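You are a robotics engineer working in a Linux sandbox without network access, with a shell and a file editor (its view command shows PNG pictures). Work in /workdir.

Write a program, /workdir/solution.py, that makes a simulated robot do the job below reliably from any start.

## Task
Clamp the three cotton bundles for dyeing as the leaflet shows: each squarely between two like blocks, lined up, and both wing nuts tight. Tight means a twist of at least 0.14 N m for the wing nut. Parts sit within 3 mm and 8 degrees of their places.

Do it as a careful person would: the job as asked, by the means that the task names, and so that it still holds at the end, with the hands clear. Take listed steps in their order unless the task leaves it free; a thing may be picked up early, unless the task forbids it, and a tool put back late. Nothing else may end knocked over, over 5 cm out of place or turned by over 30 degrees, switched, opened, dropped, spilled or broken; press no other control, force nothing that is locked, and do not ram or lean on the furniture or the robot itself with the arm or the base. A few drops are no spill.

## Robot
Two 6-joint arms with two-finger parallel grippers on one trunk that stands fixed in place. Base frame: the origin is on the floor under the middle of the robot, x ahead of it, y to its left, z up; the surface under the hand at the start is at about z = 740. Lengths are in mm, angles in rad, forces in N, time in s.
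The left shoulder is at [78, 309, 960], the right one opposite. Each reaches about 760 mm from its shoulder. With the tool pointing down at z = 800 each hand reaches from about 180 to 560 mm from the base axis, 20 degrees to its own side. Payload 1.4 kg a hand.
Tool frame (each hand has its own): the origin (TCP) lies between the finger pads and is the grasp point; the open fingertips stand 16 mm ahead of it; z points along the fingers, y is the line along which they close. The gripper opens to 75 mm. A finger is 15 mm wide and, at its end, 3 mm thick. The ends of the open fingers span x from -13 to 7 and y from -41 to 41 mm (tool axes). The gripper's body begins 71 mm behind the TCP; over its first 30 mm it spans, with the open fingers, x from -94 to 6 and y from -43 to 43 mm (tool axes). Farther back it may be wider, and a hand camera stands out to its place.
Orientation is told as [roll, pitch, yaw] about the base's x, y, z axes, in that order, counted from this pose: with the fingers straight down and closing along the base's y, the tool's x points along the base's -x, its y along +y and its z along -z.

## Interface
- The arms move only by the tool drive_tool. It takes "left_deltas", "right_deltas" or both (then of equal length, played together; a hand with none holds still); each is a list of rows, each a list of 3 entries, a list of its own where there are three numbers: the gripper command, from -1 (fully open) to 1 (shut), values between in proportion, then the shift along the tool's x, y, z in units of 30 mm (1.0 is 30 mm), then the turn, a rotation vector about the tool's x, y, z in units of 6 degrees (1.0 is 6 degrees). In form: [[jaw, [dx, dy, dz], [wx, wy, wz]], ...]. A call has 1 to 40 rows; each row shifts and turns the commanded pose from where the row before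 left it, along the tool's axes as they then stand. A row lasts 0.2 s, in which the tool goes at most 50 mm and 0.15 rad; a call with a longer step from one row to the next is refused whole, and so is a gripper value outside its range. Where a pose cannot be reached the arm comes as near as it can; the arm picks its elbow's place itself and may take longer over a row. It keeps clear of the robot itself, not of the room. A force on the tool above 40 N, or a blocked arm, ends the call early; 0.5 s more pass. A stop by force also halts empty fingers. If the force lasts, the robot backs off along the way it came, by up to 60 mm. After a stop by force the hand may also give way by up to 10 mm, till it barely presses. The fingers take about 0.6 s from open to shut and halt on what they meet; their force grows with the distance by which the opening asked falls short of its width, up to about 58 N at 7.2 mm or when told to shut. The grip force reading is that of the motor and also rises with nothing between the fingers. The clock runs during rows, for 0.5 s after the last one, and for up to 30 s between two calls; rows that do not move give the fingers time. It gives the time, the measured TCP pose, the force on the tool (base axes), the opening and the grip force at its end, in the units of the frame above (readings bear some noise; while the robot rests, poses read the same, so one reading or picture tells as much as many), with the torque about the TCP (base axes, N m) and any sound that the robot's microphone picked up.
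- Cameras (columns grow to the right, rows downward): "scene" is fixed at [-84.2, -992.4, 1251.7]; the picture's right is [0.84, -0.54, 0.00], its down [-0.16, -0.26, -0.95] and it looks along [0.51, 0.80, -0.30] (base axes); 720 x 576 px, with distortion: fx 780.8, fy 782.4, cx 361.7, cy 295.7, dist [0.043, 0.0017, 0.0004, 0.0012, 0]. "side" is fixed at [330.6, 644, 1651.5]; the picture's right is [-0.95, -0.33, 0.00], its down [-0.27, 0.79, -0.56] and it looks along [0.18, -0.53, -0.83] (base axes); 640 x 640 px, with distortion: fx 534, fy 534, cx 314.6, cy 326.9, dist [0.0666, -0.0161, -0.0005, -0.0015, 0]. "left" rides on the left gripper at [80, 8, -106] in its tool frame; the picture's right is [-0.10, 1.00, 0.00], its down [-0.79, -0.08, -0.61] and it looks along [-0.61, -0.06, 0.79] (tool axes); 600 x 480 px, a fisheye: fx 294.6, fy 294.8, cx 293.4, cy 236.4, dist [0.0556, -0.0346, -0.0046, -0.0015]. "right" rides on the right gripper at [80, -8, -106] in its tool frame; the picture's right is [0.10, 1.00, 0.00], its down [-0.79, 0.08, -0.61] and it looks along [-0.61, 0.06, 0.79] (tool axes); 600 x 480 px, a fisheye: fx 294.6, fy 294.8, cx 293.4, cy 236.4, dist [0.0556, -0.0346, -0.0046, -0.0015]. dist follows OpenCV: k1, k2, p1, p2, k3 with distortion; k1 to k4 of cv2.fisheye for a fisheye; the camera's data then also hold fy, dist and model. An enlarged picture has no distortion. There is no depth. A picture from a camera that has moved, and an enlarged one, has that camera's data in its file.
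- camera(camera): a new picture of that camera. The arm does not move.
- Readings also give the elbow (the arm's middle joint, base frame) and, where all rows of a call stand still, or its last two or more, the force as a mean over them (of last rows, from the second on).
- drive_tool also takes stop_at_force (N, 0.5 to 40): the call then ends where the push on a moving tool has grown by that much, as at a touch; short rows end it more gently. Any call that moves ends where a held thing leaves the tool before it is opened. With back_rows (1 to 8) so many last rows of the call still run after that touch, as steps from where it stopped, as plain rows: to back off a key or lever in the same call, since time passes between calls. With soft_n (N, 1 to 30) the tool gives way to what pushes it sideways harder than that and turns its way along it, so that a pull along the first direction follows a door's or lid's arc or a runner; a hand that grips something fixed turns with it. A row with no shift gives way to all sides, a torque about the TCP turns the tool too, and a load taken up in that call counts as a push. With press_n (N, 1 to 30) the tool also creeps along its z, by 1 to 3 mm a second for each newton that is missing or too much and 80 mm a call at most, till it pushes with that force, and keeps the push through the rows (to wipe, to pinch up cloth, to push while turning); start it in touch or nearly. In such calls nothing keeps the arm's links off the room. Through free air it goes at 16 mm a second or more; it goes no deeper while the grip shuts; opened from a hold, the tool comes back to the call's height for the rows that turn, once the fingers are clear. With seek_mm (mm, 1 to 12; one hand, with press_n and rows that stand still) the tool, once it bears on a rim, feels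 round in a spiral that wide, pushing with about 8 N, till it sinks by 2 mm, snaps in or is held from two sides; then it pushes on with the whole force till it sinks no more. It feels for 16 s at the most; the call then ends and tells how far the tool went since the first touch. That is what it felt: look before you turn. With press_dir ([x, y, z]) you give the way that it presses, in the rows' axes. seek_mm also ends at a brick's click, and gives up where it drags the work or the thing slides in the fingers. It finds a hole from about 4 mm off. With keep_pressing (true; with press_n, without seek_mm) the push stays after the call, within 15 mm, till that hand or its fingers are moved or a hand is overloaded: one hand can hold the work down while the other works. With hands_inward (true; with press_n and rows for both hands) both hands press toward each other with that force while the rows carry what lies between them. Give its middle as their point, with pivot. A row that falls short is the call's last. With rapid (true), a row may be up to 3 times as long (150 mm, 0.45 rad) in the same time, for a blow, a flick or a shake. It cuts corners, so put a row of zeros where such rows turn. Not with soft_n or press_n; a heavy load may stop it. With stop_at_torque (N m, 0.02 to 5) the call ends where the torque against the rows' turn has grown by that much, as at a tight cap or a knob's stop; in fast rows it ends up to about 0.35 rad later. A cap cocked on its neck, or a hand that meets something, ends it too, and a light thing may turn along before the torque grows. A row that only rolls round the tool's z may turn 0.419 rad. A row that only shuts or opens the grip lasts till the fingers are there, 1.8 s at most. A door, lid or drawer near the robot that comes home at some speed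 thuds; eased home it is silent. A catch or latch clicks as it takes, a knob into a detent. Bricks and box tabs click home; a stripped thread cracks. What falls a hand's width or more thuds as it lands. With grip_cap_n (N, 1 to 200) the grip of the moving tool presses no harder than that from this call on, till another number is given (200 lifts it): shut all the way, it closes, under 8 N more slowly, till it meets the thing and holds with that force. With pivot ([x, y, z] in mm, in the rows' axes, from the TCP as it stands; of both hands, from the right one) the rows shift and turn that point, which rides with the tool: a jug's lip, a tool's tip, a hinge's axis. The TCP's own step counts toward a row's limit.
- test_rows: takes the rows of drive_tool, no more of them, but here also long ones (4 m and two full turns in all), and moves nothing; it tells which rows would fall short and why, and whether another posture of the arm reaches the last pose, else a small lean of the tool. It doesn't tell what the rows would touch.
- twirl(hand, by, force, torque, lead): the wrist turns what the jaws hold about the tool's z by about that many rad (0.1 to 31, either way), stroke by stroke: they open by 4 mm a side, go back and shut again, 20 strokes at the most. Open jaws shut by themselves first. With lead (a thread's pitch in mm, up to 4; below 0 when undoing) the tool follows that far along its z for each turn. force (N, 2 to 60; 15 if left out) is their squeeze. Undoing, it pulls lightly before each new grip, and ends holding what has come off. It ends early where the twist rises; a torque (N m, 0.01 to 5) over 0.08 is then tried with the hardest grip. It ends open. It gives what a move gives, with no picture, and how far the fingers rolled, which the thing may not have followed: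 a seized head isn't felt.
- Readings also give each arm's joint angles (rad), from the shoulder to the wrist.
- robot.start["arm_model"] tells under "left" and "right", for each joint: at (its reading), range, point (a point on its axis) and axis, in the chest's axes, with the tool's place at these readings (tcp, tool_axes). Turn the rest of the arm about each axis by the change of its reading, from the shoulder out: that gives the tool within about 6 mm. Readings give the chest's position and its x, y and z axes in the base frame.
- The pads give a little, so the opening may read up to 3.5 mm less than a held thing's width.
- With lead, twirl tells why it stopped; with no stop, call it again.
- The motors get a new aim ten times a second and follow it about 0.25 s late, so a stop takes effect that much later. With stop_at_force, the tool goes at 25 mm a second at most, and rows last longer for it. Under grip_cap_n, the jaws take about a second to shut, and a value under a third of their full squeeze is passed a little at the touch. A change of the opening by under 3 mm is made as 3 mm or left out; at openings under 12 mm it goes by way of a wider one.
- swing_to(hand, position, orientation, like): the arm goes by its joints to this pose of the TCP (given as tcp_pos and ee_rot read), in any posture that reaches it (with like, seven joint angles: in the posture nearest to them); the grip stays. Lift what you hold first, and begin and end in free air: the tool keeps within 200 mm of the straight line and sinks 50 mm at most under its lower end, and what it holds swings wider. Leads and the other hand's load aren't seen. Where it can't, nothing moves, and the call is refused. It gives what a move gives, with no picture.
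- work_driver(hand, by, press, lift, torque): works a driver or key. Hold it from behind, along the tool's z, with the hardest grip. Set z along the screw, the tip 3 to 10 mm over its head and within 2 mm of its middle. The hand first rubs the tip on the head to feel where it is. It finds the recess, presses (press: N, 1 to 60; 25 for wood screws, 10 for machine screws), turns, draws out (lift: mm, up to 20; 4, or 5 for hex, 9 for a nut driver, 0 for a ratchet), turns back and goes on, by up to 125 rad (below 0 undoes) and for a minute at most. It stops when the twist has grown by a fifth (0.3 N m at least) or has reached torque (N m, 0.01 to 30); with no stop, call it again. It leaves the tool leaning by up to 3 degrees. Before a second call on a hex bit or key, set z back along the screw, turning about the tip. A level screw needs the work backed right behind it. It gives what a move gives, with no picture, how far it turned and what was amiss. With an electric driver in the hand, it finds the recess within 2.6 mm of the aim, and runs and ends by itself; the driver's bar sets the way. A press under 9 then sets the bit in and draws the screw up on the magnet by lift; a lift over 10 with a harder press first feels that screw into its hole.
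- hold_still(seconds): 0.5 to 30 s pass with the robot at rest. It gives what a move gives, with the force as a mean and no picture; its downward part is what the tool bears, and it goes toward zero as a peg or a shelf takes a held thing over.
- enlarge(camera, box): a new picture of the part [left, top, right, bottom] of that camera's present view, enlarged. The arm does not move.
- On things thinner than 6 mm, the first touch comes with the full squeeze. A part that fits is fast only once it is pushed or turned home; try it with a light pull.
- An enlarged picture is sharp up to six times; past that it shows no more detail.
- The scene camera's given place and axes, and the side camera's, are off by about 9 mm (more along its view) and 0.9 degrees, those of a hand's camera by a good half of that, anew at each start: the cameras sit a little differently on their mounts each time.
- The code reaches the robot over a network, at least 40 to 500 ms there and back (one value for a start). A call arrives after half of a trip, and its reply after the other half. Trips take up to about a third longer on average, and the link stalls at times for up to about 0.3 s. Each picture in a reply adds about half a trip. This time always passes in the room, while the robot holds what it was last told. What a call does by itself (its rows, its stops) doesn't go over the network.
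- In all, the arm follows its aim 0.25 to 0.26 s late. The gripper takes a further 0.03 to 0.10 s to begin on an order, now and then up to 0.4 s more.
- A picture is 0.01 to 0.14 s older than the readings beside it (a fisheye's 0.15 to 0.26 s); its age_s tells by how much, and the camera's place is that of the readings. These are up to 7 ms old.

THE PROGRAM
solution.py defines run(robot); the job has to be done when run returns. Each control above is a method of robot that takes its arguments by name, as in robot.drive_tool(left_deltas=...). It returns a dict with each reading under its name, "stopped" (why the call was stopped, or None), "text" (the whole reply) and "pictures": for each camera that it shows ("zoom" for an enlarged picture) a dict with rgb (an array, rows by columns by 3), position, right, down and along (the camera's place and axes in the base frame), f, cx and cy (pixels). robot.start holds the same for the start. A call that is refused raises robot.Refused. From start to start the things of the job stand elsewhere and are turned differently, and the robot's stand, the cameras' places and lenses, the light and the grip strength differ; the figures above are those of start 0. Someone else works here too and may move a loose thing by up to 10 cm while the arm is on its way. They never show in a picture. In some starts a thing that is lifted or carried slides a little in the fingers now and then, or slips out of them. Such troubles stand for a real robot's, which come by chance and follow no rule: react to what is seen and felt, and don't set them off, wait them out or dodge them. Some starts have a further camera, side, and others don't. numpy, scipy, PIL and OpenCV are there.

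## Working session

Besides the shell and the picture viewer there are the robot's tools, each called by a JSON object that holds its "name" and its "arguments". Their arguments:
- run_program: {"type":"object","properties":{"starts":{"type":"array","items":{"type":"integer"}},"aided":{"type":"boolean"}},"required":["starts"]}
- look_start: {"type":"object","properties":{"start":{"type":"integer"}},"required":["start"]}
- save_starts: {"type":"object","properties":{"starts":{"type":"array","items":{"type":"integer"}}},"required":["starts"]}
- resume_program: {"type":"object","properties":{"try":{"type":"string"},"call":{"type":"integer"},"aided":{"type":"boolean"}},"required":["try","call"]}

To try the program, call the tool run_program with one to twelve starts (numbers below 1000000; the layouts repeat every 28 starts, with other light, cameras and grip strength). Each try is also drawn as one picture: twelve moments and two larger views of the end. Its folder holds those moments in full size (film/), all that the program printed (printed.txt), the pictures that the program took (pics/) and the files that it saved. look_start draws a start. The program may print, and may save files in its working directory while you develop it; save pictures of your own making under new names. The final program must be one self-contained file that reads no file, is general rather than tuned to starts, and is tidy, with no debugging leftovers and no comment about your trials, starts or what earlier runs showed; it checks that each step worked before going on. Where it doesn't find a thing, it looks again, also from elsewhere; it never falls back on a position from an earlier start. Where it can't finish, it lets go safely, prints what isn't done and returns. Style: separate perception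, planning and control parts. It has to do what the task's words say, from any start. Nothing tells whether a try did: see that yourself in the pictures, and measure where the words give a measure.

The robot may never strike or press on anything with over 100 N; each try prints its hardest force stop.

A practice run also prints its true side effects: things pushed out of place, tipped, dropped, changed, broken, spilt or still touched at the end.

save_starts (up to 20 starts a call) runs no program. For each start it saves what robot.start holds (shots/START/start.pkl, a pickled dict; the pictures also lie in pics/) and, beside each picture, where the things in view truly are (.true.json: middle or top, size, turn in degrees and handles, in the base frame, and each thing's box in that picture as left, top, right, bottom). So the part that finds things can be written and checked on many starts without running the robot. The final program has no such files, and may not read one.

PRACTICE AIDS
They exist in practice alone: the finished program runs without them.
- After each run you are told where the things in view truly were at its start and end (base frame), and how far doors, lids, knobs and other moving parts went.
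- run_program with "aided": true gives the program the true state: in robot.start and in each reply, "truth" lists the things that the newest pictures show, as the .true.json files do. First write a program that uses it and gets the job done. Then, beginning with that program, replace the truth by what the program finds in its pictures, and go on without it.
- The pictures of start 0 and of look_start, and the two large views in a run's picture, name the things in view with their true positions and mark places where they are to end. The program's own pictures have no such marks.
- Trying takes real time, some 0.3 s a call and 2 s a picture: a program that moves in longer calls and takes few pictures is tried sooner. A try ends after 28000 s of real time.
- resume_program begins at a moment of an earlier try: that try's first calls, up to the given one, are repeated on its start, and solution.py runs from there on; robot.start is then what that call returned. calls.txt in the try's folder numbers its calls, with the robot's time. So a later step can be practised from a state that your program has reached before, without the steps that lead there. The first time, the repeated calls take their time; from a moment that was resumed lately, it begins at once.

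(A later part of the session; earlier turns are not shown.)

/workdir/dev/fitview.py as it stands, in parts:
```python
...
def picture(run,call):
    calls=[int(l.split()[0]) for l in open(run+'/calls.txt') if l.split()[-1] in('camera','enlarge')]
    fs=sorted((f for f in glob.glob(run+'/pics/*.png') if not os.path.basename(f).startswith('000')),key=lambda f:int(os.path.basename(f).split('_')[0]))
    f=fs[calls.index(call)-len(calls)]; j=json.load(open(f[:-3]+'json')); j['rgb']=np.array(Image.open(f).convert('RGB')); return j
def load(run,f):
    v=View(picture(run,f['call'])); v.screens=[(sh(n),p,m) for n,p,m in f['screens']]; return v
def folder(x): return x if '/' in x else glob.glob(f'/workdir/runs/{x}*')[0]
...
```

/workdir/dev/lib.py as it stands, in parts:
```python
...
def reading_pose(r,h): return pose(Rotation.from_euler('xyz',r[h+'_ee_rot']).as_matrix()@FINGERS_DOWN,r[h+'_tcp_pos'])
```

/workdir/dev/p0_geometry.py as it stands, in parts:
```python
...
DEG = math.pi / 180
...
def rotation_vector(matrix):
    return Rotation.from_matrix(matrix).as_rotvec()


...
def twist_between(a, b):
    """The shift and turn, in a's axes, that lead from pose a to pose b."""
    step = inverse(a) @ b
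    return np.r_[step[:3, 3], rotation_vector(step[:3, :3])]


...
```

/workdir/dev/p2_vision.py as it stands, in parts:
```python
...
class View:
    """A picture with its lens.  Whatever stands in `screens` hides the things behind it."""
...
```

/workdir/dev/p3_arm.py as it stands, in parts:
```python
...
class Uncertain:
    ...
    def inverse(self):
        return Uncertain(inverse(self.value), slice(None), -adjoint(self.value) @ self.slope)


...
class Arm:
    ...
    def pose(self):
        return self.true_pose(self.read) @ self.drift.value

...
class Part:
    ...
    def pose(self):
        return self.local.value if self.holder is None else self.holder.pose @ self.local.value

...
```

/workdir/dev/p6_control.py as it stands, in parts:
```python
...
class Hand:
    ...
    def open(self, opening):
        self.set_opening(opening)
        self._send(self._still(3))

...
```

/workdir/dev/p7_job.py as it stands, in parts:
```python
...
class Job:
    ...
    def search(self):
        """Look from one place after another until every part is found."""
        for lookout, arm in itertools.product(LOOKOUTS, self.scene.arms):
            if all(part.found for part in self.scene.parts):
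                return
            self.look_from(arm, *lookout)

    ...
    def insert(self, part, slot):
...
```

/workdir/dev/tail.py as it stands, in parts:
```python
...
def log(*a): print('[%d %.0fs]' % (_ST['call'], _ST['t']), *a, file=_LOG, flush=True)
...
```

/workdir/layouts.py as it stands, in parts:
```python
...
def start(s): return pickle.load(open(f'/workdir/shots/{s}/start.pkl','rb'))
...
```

```bash
cd /workdir; cat dev/p7_job.py dev/tail.py dev/build.py dev/lg.sh dev/fitview.py dev/lib.py dev/t_plan.py
```

```text
# ======================================================================================
# The job
# ======================================================================================

# Poses for looking over the table: azimuth to the arm's own side, radius, height, pitch.
LOOKOUTS = [(-22, 340, 930, 15), (-22, 460, 910, 15), (15, 400, 930, 15), (-45, 400, 900, 15),
            (0, 270, 900, 8), (35, 330, 900, 15), (0, 500, 880, 22)]
TRIES = 10
JUST_SET = spread(1.5, 1.5, 2.5, 2.5)
JOGGED = spread(0.7, 0.1, 0.05, 0.3)


class Unfinished(Exception):
    """The job cannot be brought to its end."""


@dataclass
class Slot:
    """A place on the base, and the part that has been brought there."""
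    label: str
    shape: Shape
    place: np.ndarray
    part: Part = None


def leaflet_slots():
    """The places in the order in which the leaflet fills them."""
    def blocks(label, z):
        return [Slot(f'{label} {shape.name} block', shape, shift(*POCKETS[shape.name], z)) for shape in BLOCKS]

    bundles = [Slot(f'bundle on the {name} block', BUNDLE, shift(x, 0, POCKET_FLOOR + 16))
               for name, (x, _) in POCKETS.items()]
    return blocks('lower', POCKET_FLOOR) + bundles + blocks('upper', POCKET_FLOOR + 36)


class Job:
    def __init__(self, robot):
        self.scene = Scene(robot)
        self.base = self.scene.base
        self.planner = Planner(self.scene)
        self.hands = {arm: Hand(robot, self.planner, arm) for arm in self.scene.arms}
        self.slots = leaflet_slots()
        self.taken_from = None

    def hand_for(self, arm):
        """This arm's hand, once the other one is out of its way."""
        for other, hand in self.hands.items():
            if other is not arm and not hand.parked():
                hand.park()
        return self.hands[arm]

    # ---------------------------------------------------------------- looking

    def look_from(self, arm, azimuth, radius, z, pitch):
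        hand = self.hand_for(arm)
        azimuth *= DEG * arm.side
        hand.set_opening(WIDEST_OPENING)
        hand.travel(tool_pose(arm.point(azimuth, radius, z), azimuth, pitch * DEG))
        self.scene.scan(arm)

    def search(self):
        """Look from one place after another until every part is found."""
        for lookout, arm in itertools.product(LOOKOUTS, self.scene.arms):
            if all(part.found for part in self.scene.parts):
                return
            self.look_from(arm, *lookout)

    def survey(self):
        for arm in self.scene.arms:
            self.scene.calibrate_camera(arm)
            self.scene.scan(arm)
        for arm, lookout in itertools.product(self.scene.arms, LOOKOUTS[:3]):
            self.look_from(arm, *lookout)
        self.search()
        for arm in self.scene.arms:
            arm.errors.loosen(0.2 * ARM_ERRORS)

    def inspect(self, arm, part):
        """Measure a part that the hand stands over."""
        part.local.loosen(NUDGED if part.holder is None else JUST_SET)
        seen = part in self.scene.scan(arm)
        if part.found and (part.holder is not None or part.shape is NUT):
            seen = self.scene.measure_closely(arm, part)
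        if not seen:
            part.put(None, part.pose, ON_TABLE)
            part.found = False
            raise Trouble(f'the {part.shape.name} is not where it was')

    def check_hold(self, arm, part):
        """Measure how the part sits in the fingers."""
        if not self.scene.measure_closely(arm, part):
            part.local.loosen(2 * IN_FINGERS)
            if not self.scene.measure(self.scene.wide_view(arm), part):
                raise Trouble(f'the {part.shape.name} is not seen in the hand')

    # ---------------------------------------------------------------- taking and setting down

    def stand_over(self, hand, part, grasp):
        """Bring the tool by sight to above a pose that is given in the part's frame; gives that pose."""
        planned = part.pose
        tool = planned @ grasp
        for _ in range(3):
            hand.travel(shift(z=LOOK_HEIGHT) @ tool)
            self.inspect(hand.arm, part)
            aimed, tool = tool, part.shape.turned_like(part.pose, planned) @ grasp
            change = twist_between(aimed, tool)
            if length(change[:3]) > 30 or length(change[3:]) > 0.3:
                break
            if length(change[:3]) < 2.5:
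                return tool
        raise Trouble(f'the {part.shape.name} has moved')

    def take(self, part, move):
        hand, grip = self.hand_for(move.arm), GRIPS[part.shape.name]
        hand.set_opening(grip.opening)
        tool = self.stand_over(hand, part, move.grasp)
        if self.planner.clearance(gripper_shape(grip.opening), tool, part) < 0.5:
            raise Trouble(f'no room to take the {part.shape.name}')
        hand.drive([tool], speed=SLOW)
        if abs(hand.close(grip.force) - grip.width + 1) > 5:
            raise Trouble(f'the fingers missed the {part.shape.name}')
        self.taken_from = part.holder, part.pose
        part.put(hand.arm, part.pose, spread(1.5, 0.5, 1.5, 2))
        hand.rise(LOOK_HEIGHT)
        self.check_hold(hand.arm, part)

    def let_go(self, hand, part, holder):
        part.put(holder, part.pose, JUST_SET)
        hand.open(GRIPS[part.shape.name].width + 12)
        hand.rise(LOOK_HEIGHT)

    def set_down(self, part, goal):
        """Set a held part on the table."""
        hand = self.hands[part.holder]
        goal = self.planner.best_turn(hand.arm, part, goal, inverse(part.local.value))[1]
        hand.travel(shift(z=LOOK_HEIGHT) @ goal @ inverse(part.local.value))
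        self.scene.scan(hand.arm)
        self.check_hold(hand.arm, part)
        hand.drive([goal @ inverse(part.local.value)], speed=SLOW)
        self.let_go(hand, part, None)
        part.put(None, flat_on_table(part.pose), NUDGED)

    def relay(self, part, receiver, kept_free=()):
        move = self.planner.relay(part, receiver, kept_free)
        if move is None:
            raise Trouble(f'no way to move the {part.shape.name}')
        self.take(part, move)
        self.set_down(part, move.goal)

    # ---------------------------------------------------------------- the base

    def slide_base(self, path):
        move = self.planner.stud_grasp(path)
        if move is None:
            raise Trouble('no stud is within reach')
        hand = self.hand_for(move.arm)
        hand.set_opening(40)
        hand.drive([self.stand_over(hand, self.base, move.grasp)], speed=SLOW)
        if not 2 < hand.close(STUD_GRIP.force) < 9:
            raise Trouble('the fingers missed the stud')
        hand.drive([place @ move.grasp for place in path], speed=SLOW)
        self.base.put(None, path[-1], spread(8, 0.3, 0.3, 8))
        hand.open(40)
        hand.rise(LOOK_HEIGHT + 20)
        self.inspect(hand.arm, self.base)

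    def position_base(self):
        """One step toward having the base where an arm reaches all of it; tells whether it is there."""
        if self.planner.stretch(self.planner.builder(), self.base.pose) <= 0:
            return True
        path, in_way = self.planner.base_move()
        if in_way:
            arm = min(self.scene.arms, key=lambda arm: self.planner.stretch(arm, path[-1]))
            self.relay(in_way[0], arm, [(BASE, place) for place in path])
        elif path:
            self.slide_base(path)
        return path is None

    # ---------------------------------------------------------------- stacking

    def sight(self, arm, part):
        """Measure both the held part and the base."""
        self.base.local.loosen(JOGGED)
        part.local.loosen(0.3 * IN_FINGERS)
        if self.base not in self.scene.scan(arm):
            raise Trouble('the base is not where it was')
        self.check_hold(arm, part)

    def line_up(self, hand, part, place, within):
        """Bring the held part by sight to a place in the base's frame."""
        for _ in range(4):
            hand.travel(self.base.pose @ place @ inverse(part.local.value))
            self.sight(hand.arm, part)
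            miss = twist_between(self.base.pose @ place, part.pose)
            log('  line_up', _fmt(miss))
            if length(miss[:2]) < within and abs(miss[5]) * part.shape.radius < within:
                return

    def insert(self, part, slot):
        hand = self.hands[part.holder]
        goal = self.planner.best_turn(hand.arm, part, self.base.pose @ slot.place, inverse(part.local.value))[1]
        place = inverse(self.base.pose) @ goal
        self.line_up(hand, part, shift(z=35) @ place, 6)
        self.line_up(hand, part, shift(z=10) @ place, 0.5)
        hand.drive([self.base.pose @ shift(z=-0.5) @ place @ inverse(part.local.value)], speed=CREEP)
        log('  down', _fmt(twist_between(self.base.pose @ place, part.pose)))
        self.let_go(hand, part, self.base)
        self.inspect(hand.arm, part)

    def sits(self, part, slot):
        miss = twist_between(slot.shape.turned_like(slot.place, part.local.value), part.local.value)
        log('  sits', slot.label, _fmt(miss))
        return length(miss[:2]) < 2.0 and abs(miss[2]) < 2.2 and length(miss[3:5]) < 3.5 * DEG and abs(miss[5]) < 4 * DEG

    def fill(self, slot):
        """One step toward having a part in the slot; tells whether it is there."""
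        used = [other.part for other in self.slots if other is not slot]
        parts = [part for part in self.scene.standing(*used) if part.shape is slot.shape]
        parts = [part for part in parts if part.holder is self.base] or parts
        if not parts:
            raise Trouble(f'no {slot.shape.name} is found')
        moves = [(self.planner.direct(part, self.base.pose @ slot.place, FINE_PITCHES), part) for part in parts]
        moves = [(move, part) for move, part in moves if move]
        if not moves:
            part = min(parts, key=lambda part: min(arm.polar(part.position)[1] for arm in self.scene.arms))
            self.relay(part, self.planner.builder())
            return False
        move, part = min(moves, key=lambda option: option[0].cost)
        self.take(part, move)
        self.insert(part, slot)
        slot.part = part if self.sits(part, slot) else None
        return slot.part is not None

    # ---------------------------------------------------------------- the whole

    def recover(self):
        """Empty the hands, take them clear of things, and find what is missing."""
        for arm, hand in self.hands.items():
            for part in self.scene.parts:
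                if part.holder is arm and abs(arm.opening - GRIPS[part.shape.name].width) < 6:
                    self.set_down(part, flat_on_table(self.taken_from[1]))
                elif part.holder is arm:
                    part.put(None, flat_on_table(part.pose), ON_TABLE)
                    part.found = False
            if hand.jaw > 0.99:
                hand.open(min(WIDEST_OPENING, arm.opening + 14))
            if arm.pose[2, 3] < TABLE_Z + 130 and not all(part.found for part in self.scene.parts):
                hand.rise(TABLE_Z + 140 - arm.pose[2, 3], FAST)
                self.scene.scan(arm)
        self.search()

    def persist(self, label, step, *arguments):
        """Repeat a step until it tells that it is done."""
        troubled = False
        for _ in range(TRIES):
            try:
                if troubled:
                    self.recover()
                troubled = False
                if step(*arguments):
                    return
            except Trouble:
                troubled = True
        raise Unfinished(label)

    def run(self):
        self.survey()
        self.persist('the base is out of reach', self.position_base)
        for slot in self.slots:
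            self.persist(slot.label, self.fill, slot)


def run(robot):
    Job(robot).run()


# ---------------------------------------------------------------- development only
import pickle as _pickle, time as _time, traceback as _tb
np.set_printoptions(precision=1, suppress=True, linewidth=200)
_LOG = open('log.txt', 'w'); _FITS = []; _ST = dict(call=0, truth=None, t=0)
def log(*a): print('[%d %.0fs]' % (_ST['call'], _ST['t']), *a, file=_LOG, flush=True)
def _fmt(t): return '(%.1f %.1f %.1f|%.1f %.1f %.1f)' % (*t[:3], *(t[3:] / DEG))
def _abs(p): return '(%.1f %.1f %.1f yaw %.1f tilt %.1f)' % (*p[:3, 3], yaw_of(p) / DEG, tilt_of(p) / DEG)
class _Proxy:
    def __init__(s, robot): s._r = robot; s.start = robot.start; s.Refused = robot.Refused
    def __getattr__(s, name):
        def call(**k):
            _ST['call'] += 1
            try: r = getattr(s._r, name)(**k)
            except Exception as e: log('REFUSED', name, e); raise
            if r.get('truth'): _ST['truth'] = r['truth']
            if 'time' in r: _ST['t'] = r['time']
            if name not in ('camera', 'enlarge'):
                h = 'left' if 'left_deltas' in k or k.get('hand') == 'left' else 'right'
                o = {a: b for a, b in k.items() if 'deltas' not in a}
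                log(name, h, len(k.get(h + '_deltas', [])), o or '', r.get(h + '_tcp_pos'), 'F', r.get(h + '_mean force') or r.get(h + '_force'), 'T', r.get(h + '_wrist_torque'), 'w', r.get(h + '_grip_width'), r.get(h + '_gripper_force'), r['stopped'] or '',
                    *[l for l in r['text'].split('\n') if (':' not in l[:26] and 'joints allow' not in l) or 'sound' in l.lower() or 'heard' in l.lower()][:3])
            return r
        return call
def _true(part):
    T = _ST['truth']
    if not T: return None
    if isinstance(T, dict): T = T['things']
    c = [t for t in T if part.shape.name in t['name'].split()]
    if not c: return None
    t = min(c, key=lambda t: length(np.array(t['centre'][:2]) - part.position[:2]))
    z = t['foot_top_z'][0] if not t.get('tilt') or part.shape is BASE else t['centre'][2] - part.shape.height / 2
    return level_pose(*t['centre'][:2], z, t['yaw'] * DEG), t.get('tilt', 0)
def _err(job, part):
    t = _true(part)
    if t is None: return ''
    d = part.position - t[0][:3, 3]; out = 'err %s %.1f' % (d, wrap(yaw_of(part.pose) - yaw_of(t[0]), part.shape.symmetry) / DEG)
    b = _true(job.base)
    if b is not None and part is not job.base and part.holder is not None:
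        a = inverse(job.base.pose) @ part.pose; c = inverse(b[0]) @ t[0]
        out = 'onbase est %s true %s %s' % (_abs(a), _abs(c), t[1])
    return out
_match = match
def match(view, shape, expected, doubt):
    fit = _match(view, shape, expected, doubt)
    nm = lambda s: s.name if s.name != 'finger' else round(np.abs(s.corners[:, 1]).min() * 2)
    _FITS.append(dict(call=getattr(view, 'call', 0), shape=nm(shape), expected=expected, doubt=doubt, screens=[(nm(s), p, m) for s, p, m in view.screens], place=fit.place, support=fit.support, shown=fit.shown))
    return fit
def _wrap(cls, name, after):
    f = getattr(cls, name)
    def g(self, *a, **k):
        r = f(self, *a, **k); after(self, r, *a); return r
    setattr(cls, name, g)
_wrap(Scene, '_view', lambda s, v, *a: setattr(v, 'call', _ST['call']))
def _m(tag):
    def after(s, ok, view, part, *a):
        f = _FITS[-1]
        log(' ', tag, '#%d' % (len(_FITS) - 1), part.shape.name, s.parts.index(part), 'OK' if ok else 'FAIL', 'sup %.2f shown %.2f d %.0f' % (f['support'], f['shown'], length(f['place'][:3, 3])), _fmt(twist_between(f['expected'], f['place'])), _err(s, part) if ok else '')
    return after
_wrap(Scene, 'measure', _m('measure')); _wrap(Scene, '_adopt', _m('adopt'))
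_wrap(Scene, 'calibrate_camera', lambda s, ok, arm: log('calibrate', ok, '%.2f' % _FITS[-1]['support'], _fmt(twist_between(np.eye(4), arm.mount.value))))
def _state(job):
    s = job.scene; H = [None, s.base] + s.arms
    return dict(cov=s.estimate.covariance.copy(), values=[u.value for u in s.estimate.unknowns], parts=[(H.index(p.holder), p.found) for p in s.parts], table=s.table_outline,
                arms=[(a.read, a.lens, a.opening, job.hands[a].jaw) for a in s.arms], slots=[s.parts.index(x.part) if x.part else None for x in getattr(job, 'slots', [])],
                lenses={a.name: {k: v for k, v in job.scene.robot.start['pictures'][a.name].items() if k != 'rgb'} for a in s.arms}, call=_ST['call'])
def _restore(job, st):
    s = job.scene; H = [None, s.base] + s.arms
    s.estimate.covariance[:] = st['cov']; s.table_outline = st['table']
    for u, v in zip(s.estimate.unknowns, st['values']): u.value = v
    for p, (h, f) in zip(s.parts, st['parts']): p.holder, p.found = H[h], f
    for a, (r, l, o, j) in zip(s.arms, st['arms']): a.read, a.lens, a.opening, job.hands[a].jaw = r, l, o, j
    for x, i in zip(getattr(job, 'slots', []), st['slots']): x.part = None if i is None else s.parts[i]
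def checkpoint(job, tag):
    _pickle.dump(_state(job), open('state_%04d.pkl' % _ST['call'], 'wb')); log('CHECKPOINT', tag)
def report(job):
    for a in job.scene.arms: log(a.name, 'errors', a.errors.value[:12] / DEG, a.errors.value[12:])
    for i, p in enumerate(job.scene.parts): log(i, p.shape.name, _abs(p.pose) if p.found else 'MISSING')
def _trace(name):
    if not hasattr(Job, name): return
    f = getattr(Job, name)
    def g(self, *a, **k):
        d = lambda x: '%s%d' % (x.shape.name, self.scene.parts.index(x)) if isinstance(x, Part) else getattr(x, 'label', None) or (x.arm.name if hasattr(x, 'arm') else '')
        if name in CHECKPOINTS: checkpoint(self, name + ' ' + ' '.join(map(d, a)))
        else: log('>', name, *map(d, a))
        try: return f(self, *a, **k)
        except Trouble as e: log('TROUBLE in', name, e); raise
    setattr(Job, name, g)
CHECKPOINTS = ['fill', 'position_base', 'screw_down', 'tighten', 'rake']
for _n in CHECKPOINTS + ['survey', 'take', 'set_down', 'recover', 'relay', 'slide_base', 'insert', 'start_nut', 'fit_bar']: _trace(_n)
RESUME = None; MAIN = None
def run(robot):
    px = _Proxy(robot); t0 = _time.process_time()
    if RESUME:
        st = _pickle.loads(__import__('base64').b64decode(RESUME)); _ST['call'] = st['call']
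        px.start = dict(robot.start, pictures={k: dict(v, rgb=np.zeros((480, 600, 3))) for k, v in st['lenses'].items()})
    job = Job(px)
    if RESUME: _restore(job, st)
    try: MAIN(job) if MAIN else job.run()
    except Exception: log(_tb.format_exc()); print(_tb.format_exc()[-600:])
    report(job); checkpoint(job, 'end'); _pickle.dump(_FITS, open('fits.pkl', 'wb'))
    print('calls', _ST['call'], 'sim', _ST['t'], 'cpu %.0f' % (_time.process_time() - t0), 'missing', [p.shape.name for p in job.scene.parts if not p.found])
"""build.py [final] [main=FILE] [resume=STATE.pkl]"""
import glob,sys,base64,os
d=os.path.dirname(os.path.abspath(__file__)); a=dict((x.split('=')+[1])[:2] for x in sys.argv[1:])
s=''.join(open(f).read() for f in sorted(glob.glob(d+'/p[0-9]_*.py')))
import re
s=re.sub(r'\n{4,}','\n\n\n',s)
if 'final' not in a:
    s+=open(d+'/tail.py').read()
    if 'resume' in a: s+='RESUME = %r\n'%base64.b64encode(open(a['resume'],'rb').read()).decode()
    if 'main' in a: s+=open(a['main']).read()+'\nMAIN = main\n'
compile(s,'solution.py','exec'); open(d+'/../solution.py','w').write(s); print(len(s.split('\n')),'lines')
#!/bin/bash
# lg.sh RUN [from] [to] : short log
f=$(ls -d /workdir/runs/$1* | head -1)/log.txt
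awk -v a=${2:-0} -v b=${3:-99999} '/^\[/{n=substr($1,2)+0} n>=a&&n<=b' $f | grep -E "${4:-CHECKPOINT|TROUBLE|> |line_up|down|sits|FAIL|REFUSED|Error|stop|reach}" | cut -c1-${5:-170}
"""fitview.py RUNFOLDER fit numbers... [refit] -> m.png (magenta/green: fit; yellow: expected)"""
from lib import *
import json
from PIL import Image
SH={s.name:s for s in BLOCKS+[BUNDLE,BAR,BASE,NUT,PALM]}
sh=lambda n: SH[n] if isinstance(n,str) else finger_shape(n)
def picture(run,call):
    calls=[int(l.split()[0]) for l in open(run+'/calls.txt') if l.split()[-1] in('camera','enlarge')]
    fs=sorted((f for f in glob.glob(run+'/pics/*.png') if not os.path.basename(f).startswith('000')),key=lambda f:int(os.path.basename(f).split('_')[0]))
    f=fs[calls.index(call)-len(calls)]; j=json.load(open(f[:-3]+'json')); j['rgb']=np.array(Image.open(f).convert('RGB')); return j
def load(run,f):
    v=View(picture(run,f['call'])); v.screens=[(sh(n),p,m) for n,p,m in f['screens']]; return v
def folder(x): return x if '/' in x else glob.glob(f'/workdir/runs/{x}*')[0]
if __name__=='__main__':
    run=folder(sys.argv[1]); F=pickle.load(open(run+'/fits.pkl','rb')); ims=[]; A=sys.argv[2:]
    for i in [int(x) for x in A if x.isdigit()]:
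        f=F[i]; v=load(run,f); s=sh(f['shape']); place,sup=f['place'],f['support']
        if 'refit' in A: fit=match(v,s,f['expected'],f['doubt']); place,sup=fit.place,fit.support
        e=project_edges(v,s,place); ext=np.ptp(e.uv,axis=0).max() if len(e.uv) else 600; S=int(np.clip(450/ext,1,8))
        im=overlay(v,[(s,place)] if 'bare' not in A else [],S=S,crop=None if 'full' in A or 'bare' in A else 60); im=cv2.resize(im,(600,int(600*im.shape[0]/im.shape[1])))
        cv2.putText(im,'#%d c%d %s %.2f'%(i,f['call'],f['shape'],sup),(4,22),0,.7,(255,0,0),2); ims.append(im)
    mont(ims,cols=min(3,len(ims)),w=600 if len(ims)<7 else 480)
import glob,os,pickle,sys
_d=os.path.dirname(os.path.abspath(__file__))
for _f in sorted(glob.glob(_d+'/p[0-9]_*.py')): exec(compile(open(_f).read(),_f,'exec'))
from mont import mont
sys.path.insert(0,'/workdir')
np.set_printoptions(precision=2,suppress=True,linewidth=200)
def overlay(view,items,S=2,crop=None):
    im=cv2.resize(view.rgb.astype(np.uint8),None,fx=S,fy=S,interpolation=cv2.INTER_CUBIC); allp=[]
    for shape,place in items:
        e=project_edges(view,shape,place); allp.append(e.uv)
        for p,o in zip(e.uv,e.outline): cv2.circle(im,tuple(int(round(x*16)) for x in (p+.5)*S-.5),14,(255,0,255) if o else (0,255,0),-1,cv2.LINE_AA,4)
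    if crop and len(np.vstack(allp)):
        p=np.vstack(allp)*S; c=(p.min(0)+p.max(0))/2; r=(p.max(0)-p.min(0)).max()/2+crop
        im=cv2.getRectSubPix(im,(int(2*r),int(2*r)),tuple(c))
    return im
def true_pose(t): return level_pose(t['centre'][0],t['centre'][1],t['foot_top_z'][0],t['yaw']*DEG)
def reading_pose(r,h): return pose(Rotation.from_euler('xyz',r[h+'_ee_rot']).as_matrix()@FINGERS_DOWN,r[h+'_tcp_pos'])
from lib import *
from layouts import truth,start
import time
class R: pass
def make(s):
    r=R(); r.start=start(s); sc=Scene(r); T=truth(s); P=[]
    for t in T:
        n=t['name']; k=[k for k in('round','square','triangle','bundle','bar','base','nut') if k in n]
        if not k: continue
        p=[p for p in sc.parts if p.shape.name==k[0] and not p.found][0]; p.put(None,true_pose(t),NUDGED); p.found=True
    # table outline from the start pictures
    for a in sc.arms:
        v=View(r.start['pictures'][a.name]); a.lens=inverse(a.read)@v.pose; v.arm=a; sc._note_table(v)
    pts=np.array([p.position[:2] for p in sc.parts if p.found],np.float32)
    sc.table_outline=cv2.convexHull(np.vstack([sc.table_outline,pts+[40,0]]).astype(np.float32))[:,0]
    return sc,[t for t in T if 'leaflet' in t['name']]
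if __name__=='__main__':
  for s in map(int,sys.argv[1:]) if sys.argv[1:] else range(28):
    t0=time.time(); sc,lf=make(s); pl=Planner(sc); b=sc.base; out=[s,'miss',[p.shape.name for p in sc.parts if not p.found],'edge',int(sc.table_outline[:,0].min())]
    a=pl.builder(); st=pl.stretch(a,b.pose); out+=['stretch',int(st)]
    if st>0:
        path,way=pl.base_move()
        if path is None: print(*out,'NO BASE MOVE'); continue
        m=pl.stud_grasp(path); out+=['->',(path[-1]-b.pose)[:2,3].astype(int),int(wrap(yaw_of(path[-1])-yaw_of(b.pose))/DEG),[p.shape.name for p in way],m and m.arm.name]
        for p in way:
            m=pl.relay(p,min(sc.arms,key=lambda a:pl.stretch(a,path[-1])),[(BASE,q) for q in path])
            if m: p.put(None,m.goal,NUDGED)
            else: out+=['STUCK']
        b.put(None,path[-1],NUDGED); a=pl.builder()
    out+=[a.name,'|']
    for p in sc.parts:
        if p is b or not p.found: continue
        g=b.pose@(shift(*POCKETS[p.shape.name],12) if p.shape in BLOCKS else shift(0,0,28) if p.shape is BUNDLE else shift(z=64) if p.shape is BAR else shift(130,0,87)); n=0
        while n<3 and not pl.direct(p,g,FINE_PITCHES,[b] if p.shape in(BAR,NUT) else []):
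            m=pl.relay(p,a) if p.shape is not BAR else None
            if not m: n=9; break
            p.put(None,m.goal,NUDGED); n+=1
        if n: out.append(f'{p.shape.name}:{n}'+(f'({min(x.polar(p.position)[1] for x in sc.arms):.0f})' if n>2 else ''))
        p.found=False
    print(*out,'%.0fs'%(time.time()-t0),flush=True)
```

```bash
cd /workdir; dev/lg.sh 011_start21 196 226 . 230
```

```text
[196 421s] drive_tool left 3  [359.2, 133.3, 772.9] F [0.46, -0.43, 0.87] T [0.01, 0.05, 0.0] w 49.5 0.1 
[197 422s] drive_tool left 6  [358.3, 133.2, 817.7] F [0.13, -0.17, -0.82] T [-0.01, 0.04, 0.0] w 49.5 0.1 
[198 422s]   measure #188 base 10 OK sup 0.95 shown 0.65 d 230 (0.5 0.3 0.0|-0.1 -0.3 0.0) err [-6.  -1.6  0.5] -0.5
[198 422s]   measure #189 bar 9 OK sup 0.95 shown 0.83 d 300 (-0.2 0.2 0.2|0.0 0.1 0.1) err [-6.5 -2.2 -0.8] -0.6
[198 422s]   measure #190 bundle 6 OK sup 0.86 shown 1.00 d 209 (-0.6 -0.1 -0.3|0.1 -0.1 0.1) err [-6.8 -2.2  0.5] -0.4
[198 422s]   measure #191 square 1 FAIL sup 0.79 shown 1.00 d 478 (-0.8 0.1 0.6|0.5 -0.2 0.1) 
[199 422s]   measure #192 triangle 2 OK sup 0.99 shown 0.74 d 192 (-2.1 1.9 -3.3|-0.2 0.4 0.6) onbase est (75.6 -3.1 11.8 yaw 0.3 tilt 0.3) true (70.8 -7.2 12.0 yaw 120.0 tilt 0.0) 0
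[199 422s]   sits lower triangle block (-0.4 0.9 -0.2|-0.3 -0.1 0.3)
[199 422s] CHECKPOINT fill bundle on the round block
[199 422s] > take bundle6 left
[200 431s] drive_tool left 30  [386.9, 10.6, 807.2] F [0.3, -0.45, 0.41] T [0.02, 0.03, 0.01] w 74.5 0.0 
[201 431s]   measure #193 bar 9 OK sup 0.95 shown 0.51 d 199 (-3.0 -0.8 -3.6|0.7 0.4 -0.0) err [-6.5 -2.2 -0.8] -0.6
[201 431s]   measure #194 bundle 6 OK sup 0.96 shown 1.00 d 188 (0.8 -0.7 0.4|-1.0 -0.5 0.2) err [-7.4 -1.8  0.5] -0.2
[201 431s]   measure #195 nut 12 OK sup 0.63 shown 1.00 d 249 (0.3 2.4 1.2|0.5 -0.7 -1.1) err [-6.3 -0.2  0.2] -0.7
[201 431s]   measure #196 bundle 7 OK sup 0.96 shown 0.52 d 261 (0.6 -0.3 -1.1|-0.3 -0.0 -0.4) err [-7.5 -1.8  0.4] 0.2
[201 431s]   measure #197 nut 11 OK sup 0.65 shown 0.39 d 257 (-0.2 -0.2 -0.9|-0.4 0.1 0.5) err [-5.2  0.1 -0.2] 0.4
[201 431s]   measure #198 bundle 8 OK sup 0.90 shown 0.80 d 334 (-0.7 -0.3 0.8|0.5 0.3 0.1) err [-8.  -1.7 -0.4] -1.2
[202 435s] drive_tool left 6  [389.9, 10.0, 762.8] F [-0.04, -0.48, 0.72] T [-0.02, 0.0, 0.02] w 74.5 0.0 
[203 438s] drive_tool left 6 {'grip_cap_n': 15} [389.7, 10.7, 761.7] F [-0.05, -0.08, -0.01] T [-0.01, 0.01, 0.03] w 51.6 15.9 
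[204 440s] drive_tool left 6  [389.3, 10.8, 805.8] F [0.68, -0.26, -1.38] T [-0.05, -0.03, 0.0] w 51.6 15.2 
[205 440s]   measure #199 bundle 6 OK sup 0.57 shown 0.77 d 154 (-1.5 -0.4 -1.3|1.1 0.1 0.4) onbase est (200.0 -7.9 43.9 yaw -109.5 tilt 1.1) true (200.0 -9.4 44.0 yaw -20.0 tilt 0.0) 0
[205 440s] > insert bundle6 bundle on the round block
[206 446s] drive_tool left 20  [354.0, 280.1, 824.1] F [-1.42, -0.09, 0.32] T [0.05, 0.02, 0.02] w 51.6 14.9 
[207 446s]   measure #200 base 10 OK sup 0.92 shown 0.47 d 251 (-0.9 -0.0 0.0|-0.2 0.2 0.1) err [-6.2 -1.4  0.5] -0.5
[207 446s]   measure #201 bar 9 OK sup 0.93 shown 0.42 d 400 (0.4 -0.6 -0.2|-0.1 0.1 0.1) err [-6.6 -2.4 -0.9] -0.6
[208 446s]   measure #202 bundle 6 OK sup 0.60 shown 0.77 d 154 (0.0 0.9 -0.9|0.1 -0.4 -0.4) onbase est (-73.7 0.6 64.0 yaw -90.4 tilt 0.8) true (-74.8 0.7 65.0 yaw -1.0 tilt 0.0) 1
[208 446s]   line_up (-0.6 2.3 1.0|0.7 -0.4 -0.4)
[209 449s] drive_tool left 5  [353.3, 282.5, 798.5] F [0.15, 0.04, 0.46] T [-0.01, -0.02, -0.03] w 51.6 15.7 
[210 449s]   measure #203 base 10 OK sup 0.92 shown 0.38 d 236 (0.6 -0.2 0.5|-0.1 -0.1 -0.1) err [-6.4 -2.   0.6] -0.6
[210 449s]   measure #204 bar 9 OK sup 0.94 shown 0.36 d 393 (-1.1 0.1 -0.4|0.0 0.0 -0.1) err [-6.6 -2.4 -0.9] -0.6
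[211 449s]   measure #205 bundle 6 OK sup 0.60 shown 0.75 d 154 (0.2 0.2 -0.3|-0.1 0.1 0.2) onbase est (-76.7 0.3 38.2 yaw -89.7 tilt 0.2) true (-77.8 1.2 40.0 yaw 0.0 tilt 0.0) 1
[211 449s]   line_up (-0.3 -0.7 0.2|-0.1 0.2 0.3)
[212 452s] drive_tool left 5  [352.0, 281.9, 798.8] F [-0.69, -0.05, 0.37] T [0.01, -0.01, -0.01] w 51.6 15.4 
[213 452s]   measure #206 base 10 OK sup 0.93 shown 0.38 d 236 (-0.3 -0.0 0.4|-0.0 -0.1 -0.0) err [-6.3 -1.7  0.6] -0.6
[213 452s]   measure #207 bar 9 OK sup 0.92 shown 0.36 d 393 (-0.5 -0.3 -0.4|-0.0 0.0 -0.1) err [-6.6 -2.4 -0.9] -0.6
[214 452s]   measure #208 bundle 6 OK sup 0.64 shown 0.74 d 154 (-0.0 0.2 -0.2|-0.0 0.0 0.0) onbase est (-76.3 -0.8 38.2 yaw -89.8 tilt 0.2) true (-77.9 0.2 40.0 yaw 0.0 tilt 0.0) 1
[214 452s]   line_up (0.8 -0.3 0.2|-0.2 0.0 0.2)
[215 455s] drive_tool left 5  [352.8, 281.5, 798.4] F [0.06, 0.13, 0.47] T [0.02, 0.02, 0.02] w 51.6 15.3 
[216 455s]   measure #209 base 10 OK sup 0.93 shown 0.37 d 235 (-0.2 -0.2 0.1|-0.0 -0.0 -0.0) err [-6.5 -1.6  0.6] -0.6
[216 455s]   measure #210 bar 9 OK sup 0.92 shown 0.36 d 392 (-0.7 -0.0 -0.7|0.0 -0.0 -0.2) err [-6.6 -2.4 -0.9] -0.6
[217 455s]   measure #211 bundle 6 OK sup 0.64 shown 0.75 d 154 (0.0 0.1 -0.1|0.0 0.0 0.0) onbase est (-75.5 -0.3 37.7 yaw -90.2 tilt 0.3) true (-76.9 0.0 39.0 yaw -1.0 tilt 0.0) 1
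[217 455s]   line_up (0.3 0.5 -0.3|-0.2 -0.1 -0.2)
[218 459s] drive_tool left 5  [353.0, 282.6, 797.8] F [-0.78, 0.16, 0.4] T [0.0, 0.01, 0.01] w 51.6 15.3 
[219 459s]   measure #212 base 10 OK sup 0.92 shown 0.37 d 236 (0.3 -0.0 0.2|0.0 -0.1 -0.0) err [-6.4 -1.8  0.6] -0.6
[219 459s]   measure #213 bar 9 OK sup 0.93 shown 0.36 d 393 (-0.8 -0.3 -0.4|0.0 0.0 -0.1) err [-6.6 -2.4 -0.9] -0.6
[220 459s]   measure #214 bundle 6 OK sup 0.63 shown 0.73 d 154 (0.0 0.3 -0.2|0.1 -0.1 -0.1) onbase est (-76.3 0.1 37.3 yaw -90.0 tilt 0.4) true (-77.8 1.2 39.0 yaw -1.0 tilt 0.0) 1
[220 459s]   line_up (-0.1 -0.3 -0.7|0.3 -0.1 -0.0)
[221 462s] drive_tool left 5  [353.6, 281.6, 788.4] F [-0.04, 0.05, 0.83] T [-0.01, 0.03, 0.0] w 51.6 15.6 
[221 462s]   down (-2.7 0.5 -0.5|-0.0 0.1 -0.0)
[222 463s] drive_tool left 3  [353.7, 281.7, 788.1] F [0.09, 0.06, 0.46] T [-0.02, 0.01, -0.01] w 63.6 0.1 
[223 465s] drive_tool left 6  [353.6, 282.0, 832.1] F [0.09, 0.08, -0.96] T [-0.03, 0.02, 0.02] w 63.6 0.0 
[224 465s]   measure #215 base 10 OK sup 0.94 shown 0.59 d 258 (-0.5 0.6 -0.5|0.1 0.1 0.1) err [-6.4 -1.6  0.6] -0.5
[224 465s]   measure #216 bar 9 OK sup 0.91 shown 0.37 d 406 (-0.2 -0.5 -0.0|-0.1 0.1 0.0) err [-6.6 -2.5 -0.9] -0.6
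[225 465s]   measure #217 bundle 6 OK sup 0.83 shown 0.97 d 190 (1.9 0.1 -1.3|0.9 -0.5 -0.4) onbase est (-75.6 0.8 26.4 yaw -90.5 tilt 0.9) true (-77.8 1.2 28.0 yaw -1.0 tilt 0.0) 0
[225 465s]   sits bundle on the round block (-0.8 0.4 -1.6|0.8 -0.4 -0.5)
[225 465s] CHECKPOINT fill bundle on the square block
[225 465s] > take bundle7 left
[226 472s] drive_tool left 22  [421.1, -91.9, 808.4] F [0.8, -0.55, 0.77] T [0.02, 0.02, -0.02] w 73.6 0.2 
```

View /workdir/start0/pics/000_side.png

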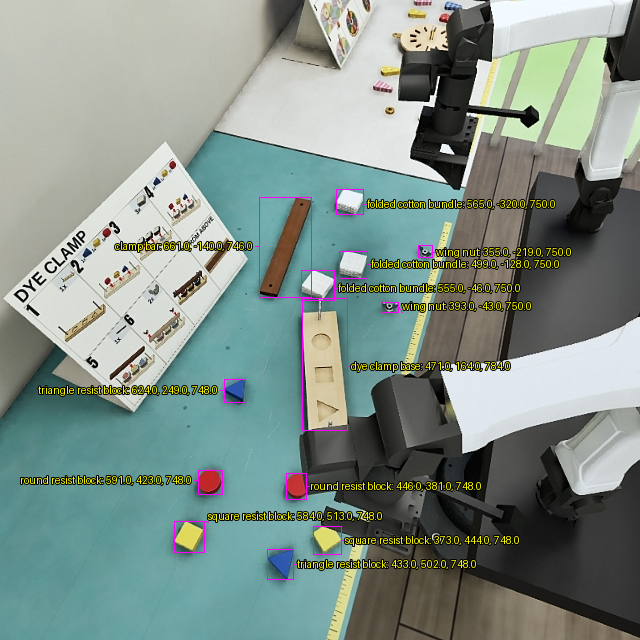

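```bash
cd /workdir/dev; export OMP_NUM_THREADS=1 OPENBLAS_NUM_THREADS=1; cat > /tmp/a.py <<'E'
import sys; sys.path.insert(0,'/workdir/dev')
from fitview import *
import re
for run in ['011_start21','011_start0','011_start13']:
    run=folder(run); st=pickle.load(open(sorted(glob.glob(run+'/state_*.pkl'))[-1],'rb'))
    for (r,l,o,j),n in zip(st['arms'],('left','right')): print(n,'lens',l[:3,3], 'drift', [twist_between(np.eye(4),v) for v in st['values'][1:6:3]][n=='right'])
    lens=dict(left=st['arms'][0][1],right=st['arms'][1][1])
    L=[l for l in open(run+'/log.txt') if 'drive_tool' in l]
    calls=[int(l.split()[0]) for l in open(run+'/calls.txt') if l.split()[-1] in('camera','enlarge')]
    k=0
    for l in L[20:]:
        c=int(l[1:].split()[0]); h=l.split()[3]
        if c+1 in calls:
            p=np.array(eval(re.search(r' (\[[-\d., ]+\]) F',l).group(1))); v=View(picture(run,c+1)); print(c,h,(v.pose@inverse(lens[h]))[:3,3]-p); k+=1
            if k>7: break
E
python /tmp/a.py; cat ../runs/011_start21/pics/000_left.json; ls ../runs/011_start21 | head -30
```

```text
left lens [  80.38    8.69 -106.84] drift [-0.58 -0.32 -0.3   0.   -0.   -0.  ]
right lens [  80.02   -7.18 -105.86] drift [-0.56 -0.17  0.08  0.   -0.    0.  ]
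40 left [0.33 0.17 0.36]
46 left [0.16 0.08 0.41]
50 left [0.37 0.14 0.25]
53 left [0.31 0.3  0.18]
59 left [0.2  0.45 0.37]
63 left [0.48 0.51 0.41]
66 left [0.31 0.16 0.36]
72 left [0.17 0.26 0.5 ]
left lens [  80.36    8.29 -107.08] drift [ 1.14  0.4  -0.54 -0.   -0.   -0.  ]
right lens [  79.7    -7.52 -105.79] drift [-0.33 -0.26 -0.34 -0.   -0.   -0.  ]
40 left [0.41 0.26 0.24]
42 left [-0.76 -0.36  0.04]
45 left [-0.72 -0.65  0.05]
48 left [-1.01 -0.82 -0.07]
53 left [-0.78 -0.58 -0.1 ]
56 left [ 0.13  1.07 -0.17]
60 left [ 0.26  1.08 -0.08]
62 left [0.61 0.38 0.11]
left lens [  80.1     9.02 -106.76] drift [-0.01 -0.07  0.13  0.    0.   -0.  ]
right lens [  80.03   -7.49 -105.9 ] drift [ 0.02  0.04  0.01  0.    0.   -0.  ]
42 left [-0.22 -0.22  0.14]
45 left [0.72 1.17 0.04]
49 left [0.91 1.29 0.03]
51 left [ 0.84  0.16 -0.13]
54 left [ 0.6  -0.03  0.5 ]
57 left [0.85 0.28 0.16]
60 left [1.14 0.33 0.28]
63 left [ 0.45 -0.02  0.06]
{"position": [175.3, 476.4, 1089.7], "right": [0.0933, 0.9957, 0.0069], "down": [0.7874, -0.0781, 0.6115], "along": [0.6093, -0.0517, -0.7912], "f": 294.6, "cx": 293.4, "cy": 236.4, "fy": 294.8, "dist": [0.0556, -0.0346, -0.0046, -0.0015], "model": "fisheye", "age_s": 0.21}calls.txt
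film
film.png
fits.pkl
log.txt
pics
printed.txt
solution.py
state_0019.pkl
state_0032.pkl
state_0045.pkl
state_0058.pkl
state_0071.pkl
state_0088.pkl
state_0111.pkl
state_0132.pkl
state_0151.pkl
state_0167.pkl
state_0179.pkl
state_0199.pkl
state_0225.pkl
state_0239.pkl
state_0253.pkl
state_0267.pkl
state_0281.pkl
state_0295.pkl
state_0309.pkl
state_0325.pkl
state_0339.pkl
state_0353.pkl
```

```bash
cd /workdir/dev; export OMP_NUM_THREADS=1 OPENBLAS_NUM_THREADS=1; cat > /tmp/a.py <<'E'
import sys; sys.path.insert(0,'/workdir/dev')
from fitview import *
from layouts import start
import re
for s in (0,13,21,5,6):
    r=start(s)
    for h in('left','right'):
        l=inverse(reading_pose(r,h))@View(r['pictures'][h]).pose; print(s,h,l[:3,3],rotation_vector(l[:3,:3])/DEG)
for run in ['011_start21','011_start0','011_start13']:
    run=folder(run); st=pickle.load(open(sorted(glob.glob(run+'/state_*.pkl'))[-1],'rb'))
    for (r,l,o,j),n in zip(st['arms'],('left','right')): print(n,'lens',l[:3,3],rotation_vector(l[:3,:3])/DEG)
E
python /tmp/a.py; head -c 1500 ../runs/011_start21/calls.txt; python - <<'E'
import pickle
r=pickle.load(open('/workdir/shots/21/start.pkl','rb')); print(r['text'])
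E
```

```text
0 left [  80.26    8.19 -107.08] [-28.43 -31.32  91.82]
0 right [  79.8    -7.62 -105.79] [-30.54 -27.71  81.08]
13 left [  80.      8.92 -106.76] [-28.4  -31.46  91.78]
13 right [  79.93   -7.59 -105.9 ] [-30.59 -27.76  81.07]
21 left [  80.38    8.69 -106.84] [-28.45 -31.34  91.7 ]
21 right [  80.02   -7.18 -105.96] [-30.56 -27.73  81.13]
5 left [  80.56    7.77 -106.91] [-28.43 -31.28  91.87]
5 right [  79.92   -7.71 -105.84] [-30.5  -27.64  81.16]
6 left [  78.49    7.11 -106.95] [-28.4  -31.38  91.85]
6 right [  79.21   -8.01 -105.8 ] [-30.52 -27.7   81.22]
left lens [  80.38    8.69 -106.84] [-28.46 -31.32  91.7 ]
right lens [  80.02   -7.18 -105.86] [-30.56 -27.73  81.11]
left lens [  80.36    8.29 -107.08] [-28.44 -31.3   91.82]
right lens [  79.7    -7.52 -105.79] [-30.57 -27.71  81.06]
left lens [  80.1     9.02 -106.76] [-28.41 -31.44  91.77]
right lens [  80.03   -7.49 -105.9 ] [-30.61 -27.75  81.04]
1 2.4 s enlarge
2 5.3 s camera
3 11.2 s enlarge
4 11.7 s camera
5 14.5 s enlarge
6 17.9 s enlarge
7 25.0 s drive_tool
8 29.6 s drive_tool
9 29.8 s camera
10 35.7 s drive_tool
11 35.9 s camera
12 41.5 s drive_tool
13 41.7 s camera
14 46.8 s drive_tool
15 47.1 s camera
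16 51.0 s drive_tool
17 51.3 s camera
18 56.5 s drive_tool
19 56.8 s camera
20 61.6 s drive_tool
21 61.9 s camera
22 65.9 s drive_tool
23 68.8 s drive_tool
24 70.8 s drive_tool
25 71.0 s enlarge
26 76.0 s drive_tool
27 81.5 s drive_tool
28 82.0 s camera
29 83.6 s enlarge
30 85.8 s drive_tool
31 87.3 s drive_tool
32 89.3 s drive_tool
33 91.5 s drive_tool
34 91.8 s camera
35 95.0 s drive_tool
36 98.2 s drive_tool
37 100.2 s drive_tool
38 100.4 s enlarge
39 105.4 s drive_tool
40 110.9 s drive_tool
41 111.1 s camera
42 112.6 s enlarge
43 114.9 s drive_tool
44 116.5 s drive_tool
45 118.4 s drive_tool
46 120.7 s drive_tool
47 120.9 s camera
48 124.1 s drive_tool
49 127.5 s drive_tool
50 129.4 s drive_tool
51 129.7 s enlarge
52 134.5 s drive_tool
53 140.1 s drive_tool
54 140.3 s camera
55 141.4 s enlarge
56 143.7 s drive_tool
57 145.0 s drive_tool
58 147.0 s drive_tool
59 151.0 s drive_tool
60 151.2 s camera
61 154.3 s drive_tool
62 157.2 s drive_tool
63 159.2 s drive_tool
64 159.4 s enlarge
65 164.9 s drive_tool
66 171.0 s drive_tool
67 171.2 s camera
68 171.9 s enlarge
69 174.1 s drive_tool
70 175.6 s drive_tool
71 177.6 s drive_tool
72 181.8 s drive_tool
73 182.1 s camera
74 185.3 s drive_tool
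75 188.3 s drive_tool
7time: 0.0
left_tcp_pos: [255.7, 468.7, 982.8]
left_ee_rot: [0.007, 0.0, 0.003]
left_force: [-0.3, 0.8, -0.6]
left_wrist_torque: [0.0, -0.01, 0.02]
left_grip_width: 75.0
left_gripper_force: 0.2
left_joint angles: [-0.611, 0.075, 0.0, 1.737, 1.325, 1.576, -0.607]
left_elbow: [93.2, 323.1, 1222.9]
right_tcp_pos: [262.5, -77.1, 983.6]
right_ee_rot: [0.0, -0.002, 0.004]
right_force: [-0.3, 0.1, -0.1]
right_wrist_torque: [0.02, -0.03, 0.01]
right_grip_width: 75.0
right_gripper_force: 0.1
right_joint angles: [0.737, 0.229, 0.0, 1.553, 1.356, 1.573, 0.733]
right_elbow: [118.9, -245.9, 1217.0]
chest position: [0.0, -0.2, 960.2]
chest axes: [[1.0, 0.0, 0.0], [0.0, 1.0, 0.0], [0.0, 0.0, 1.0]]
```

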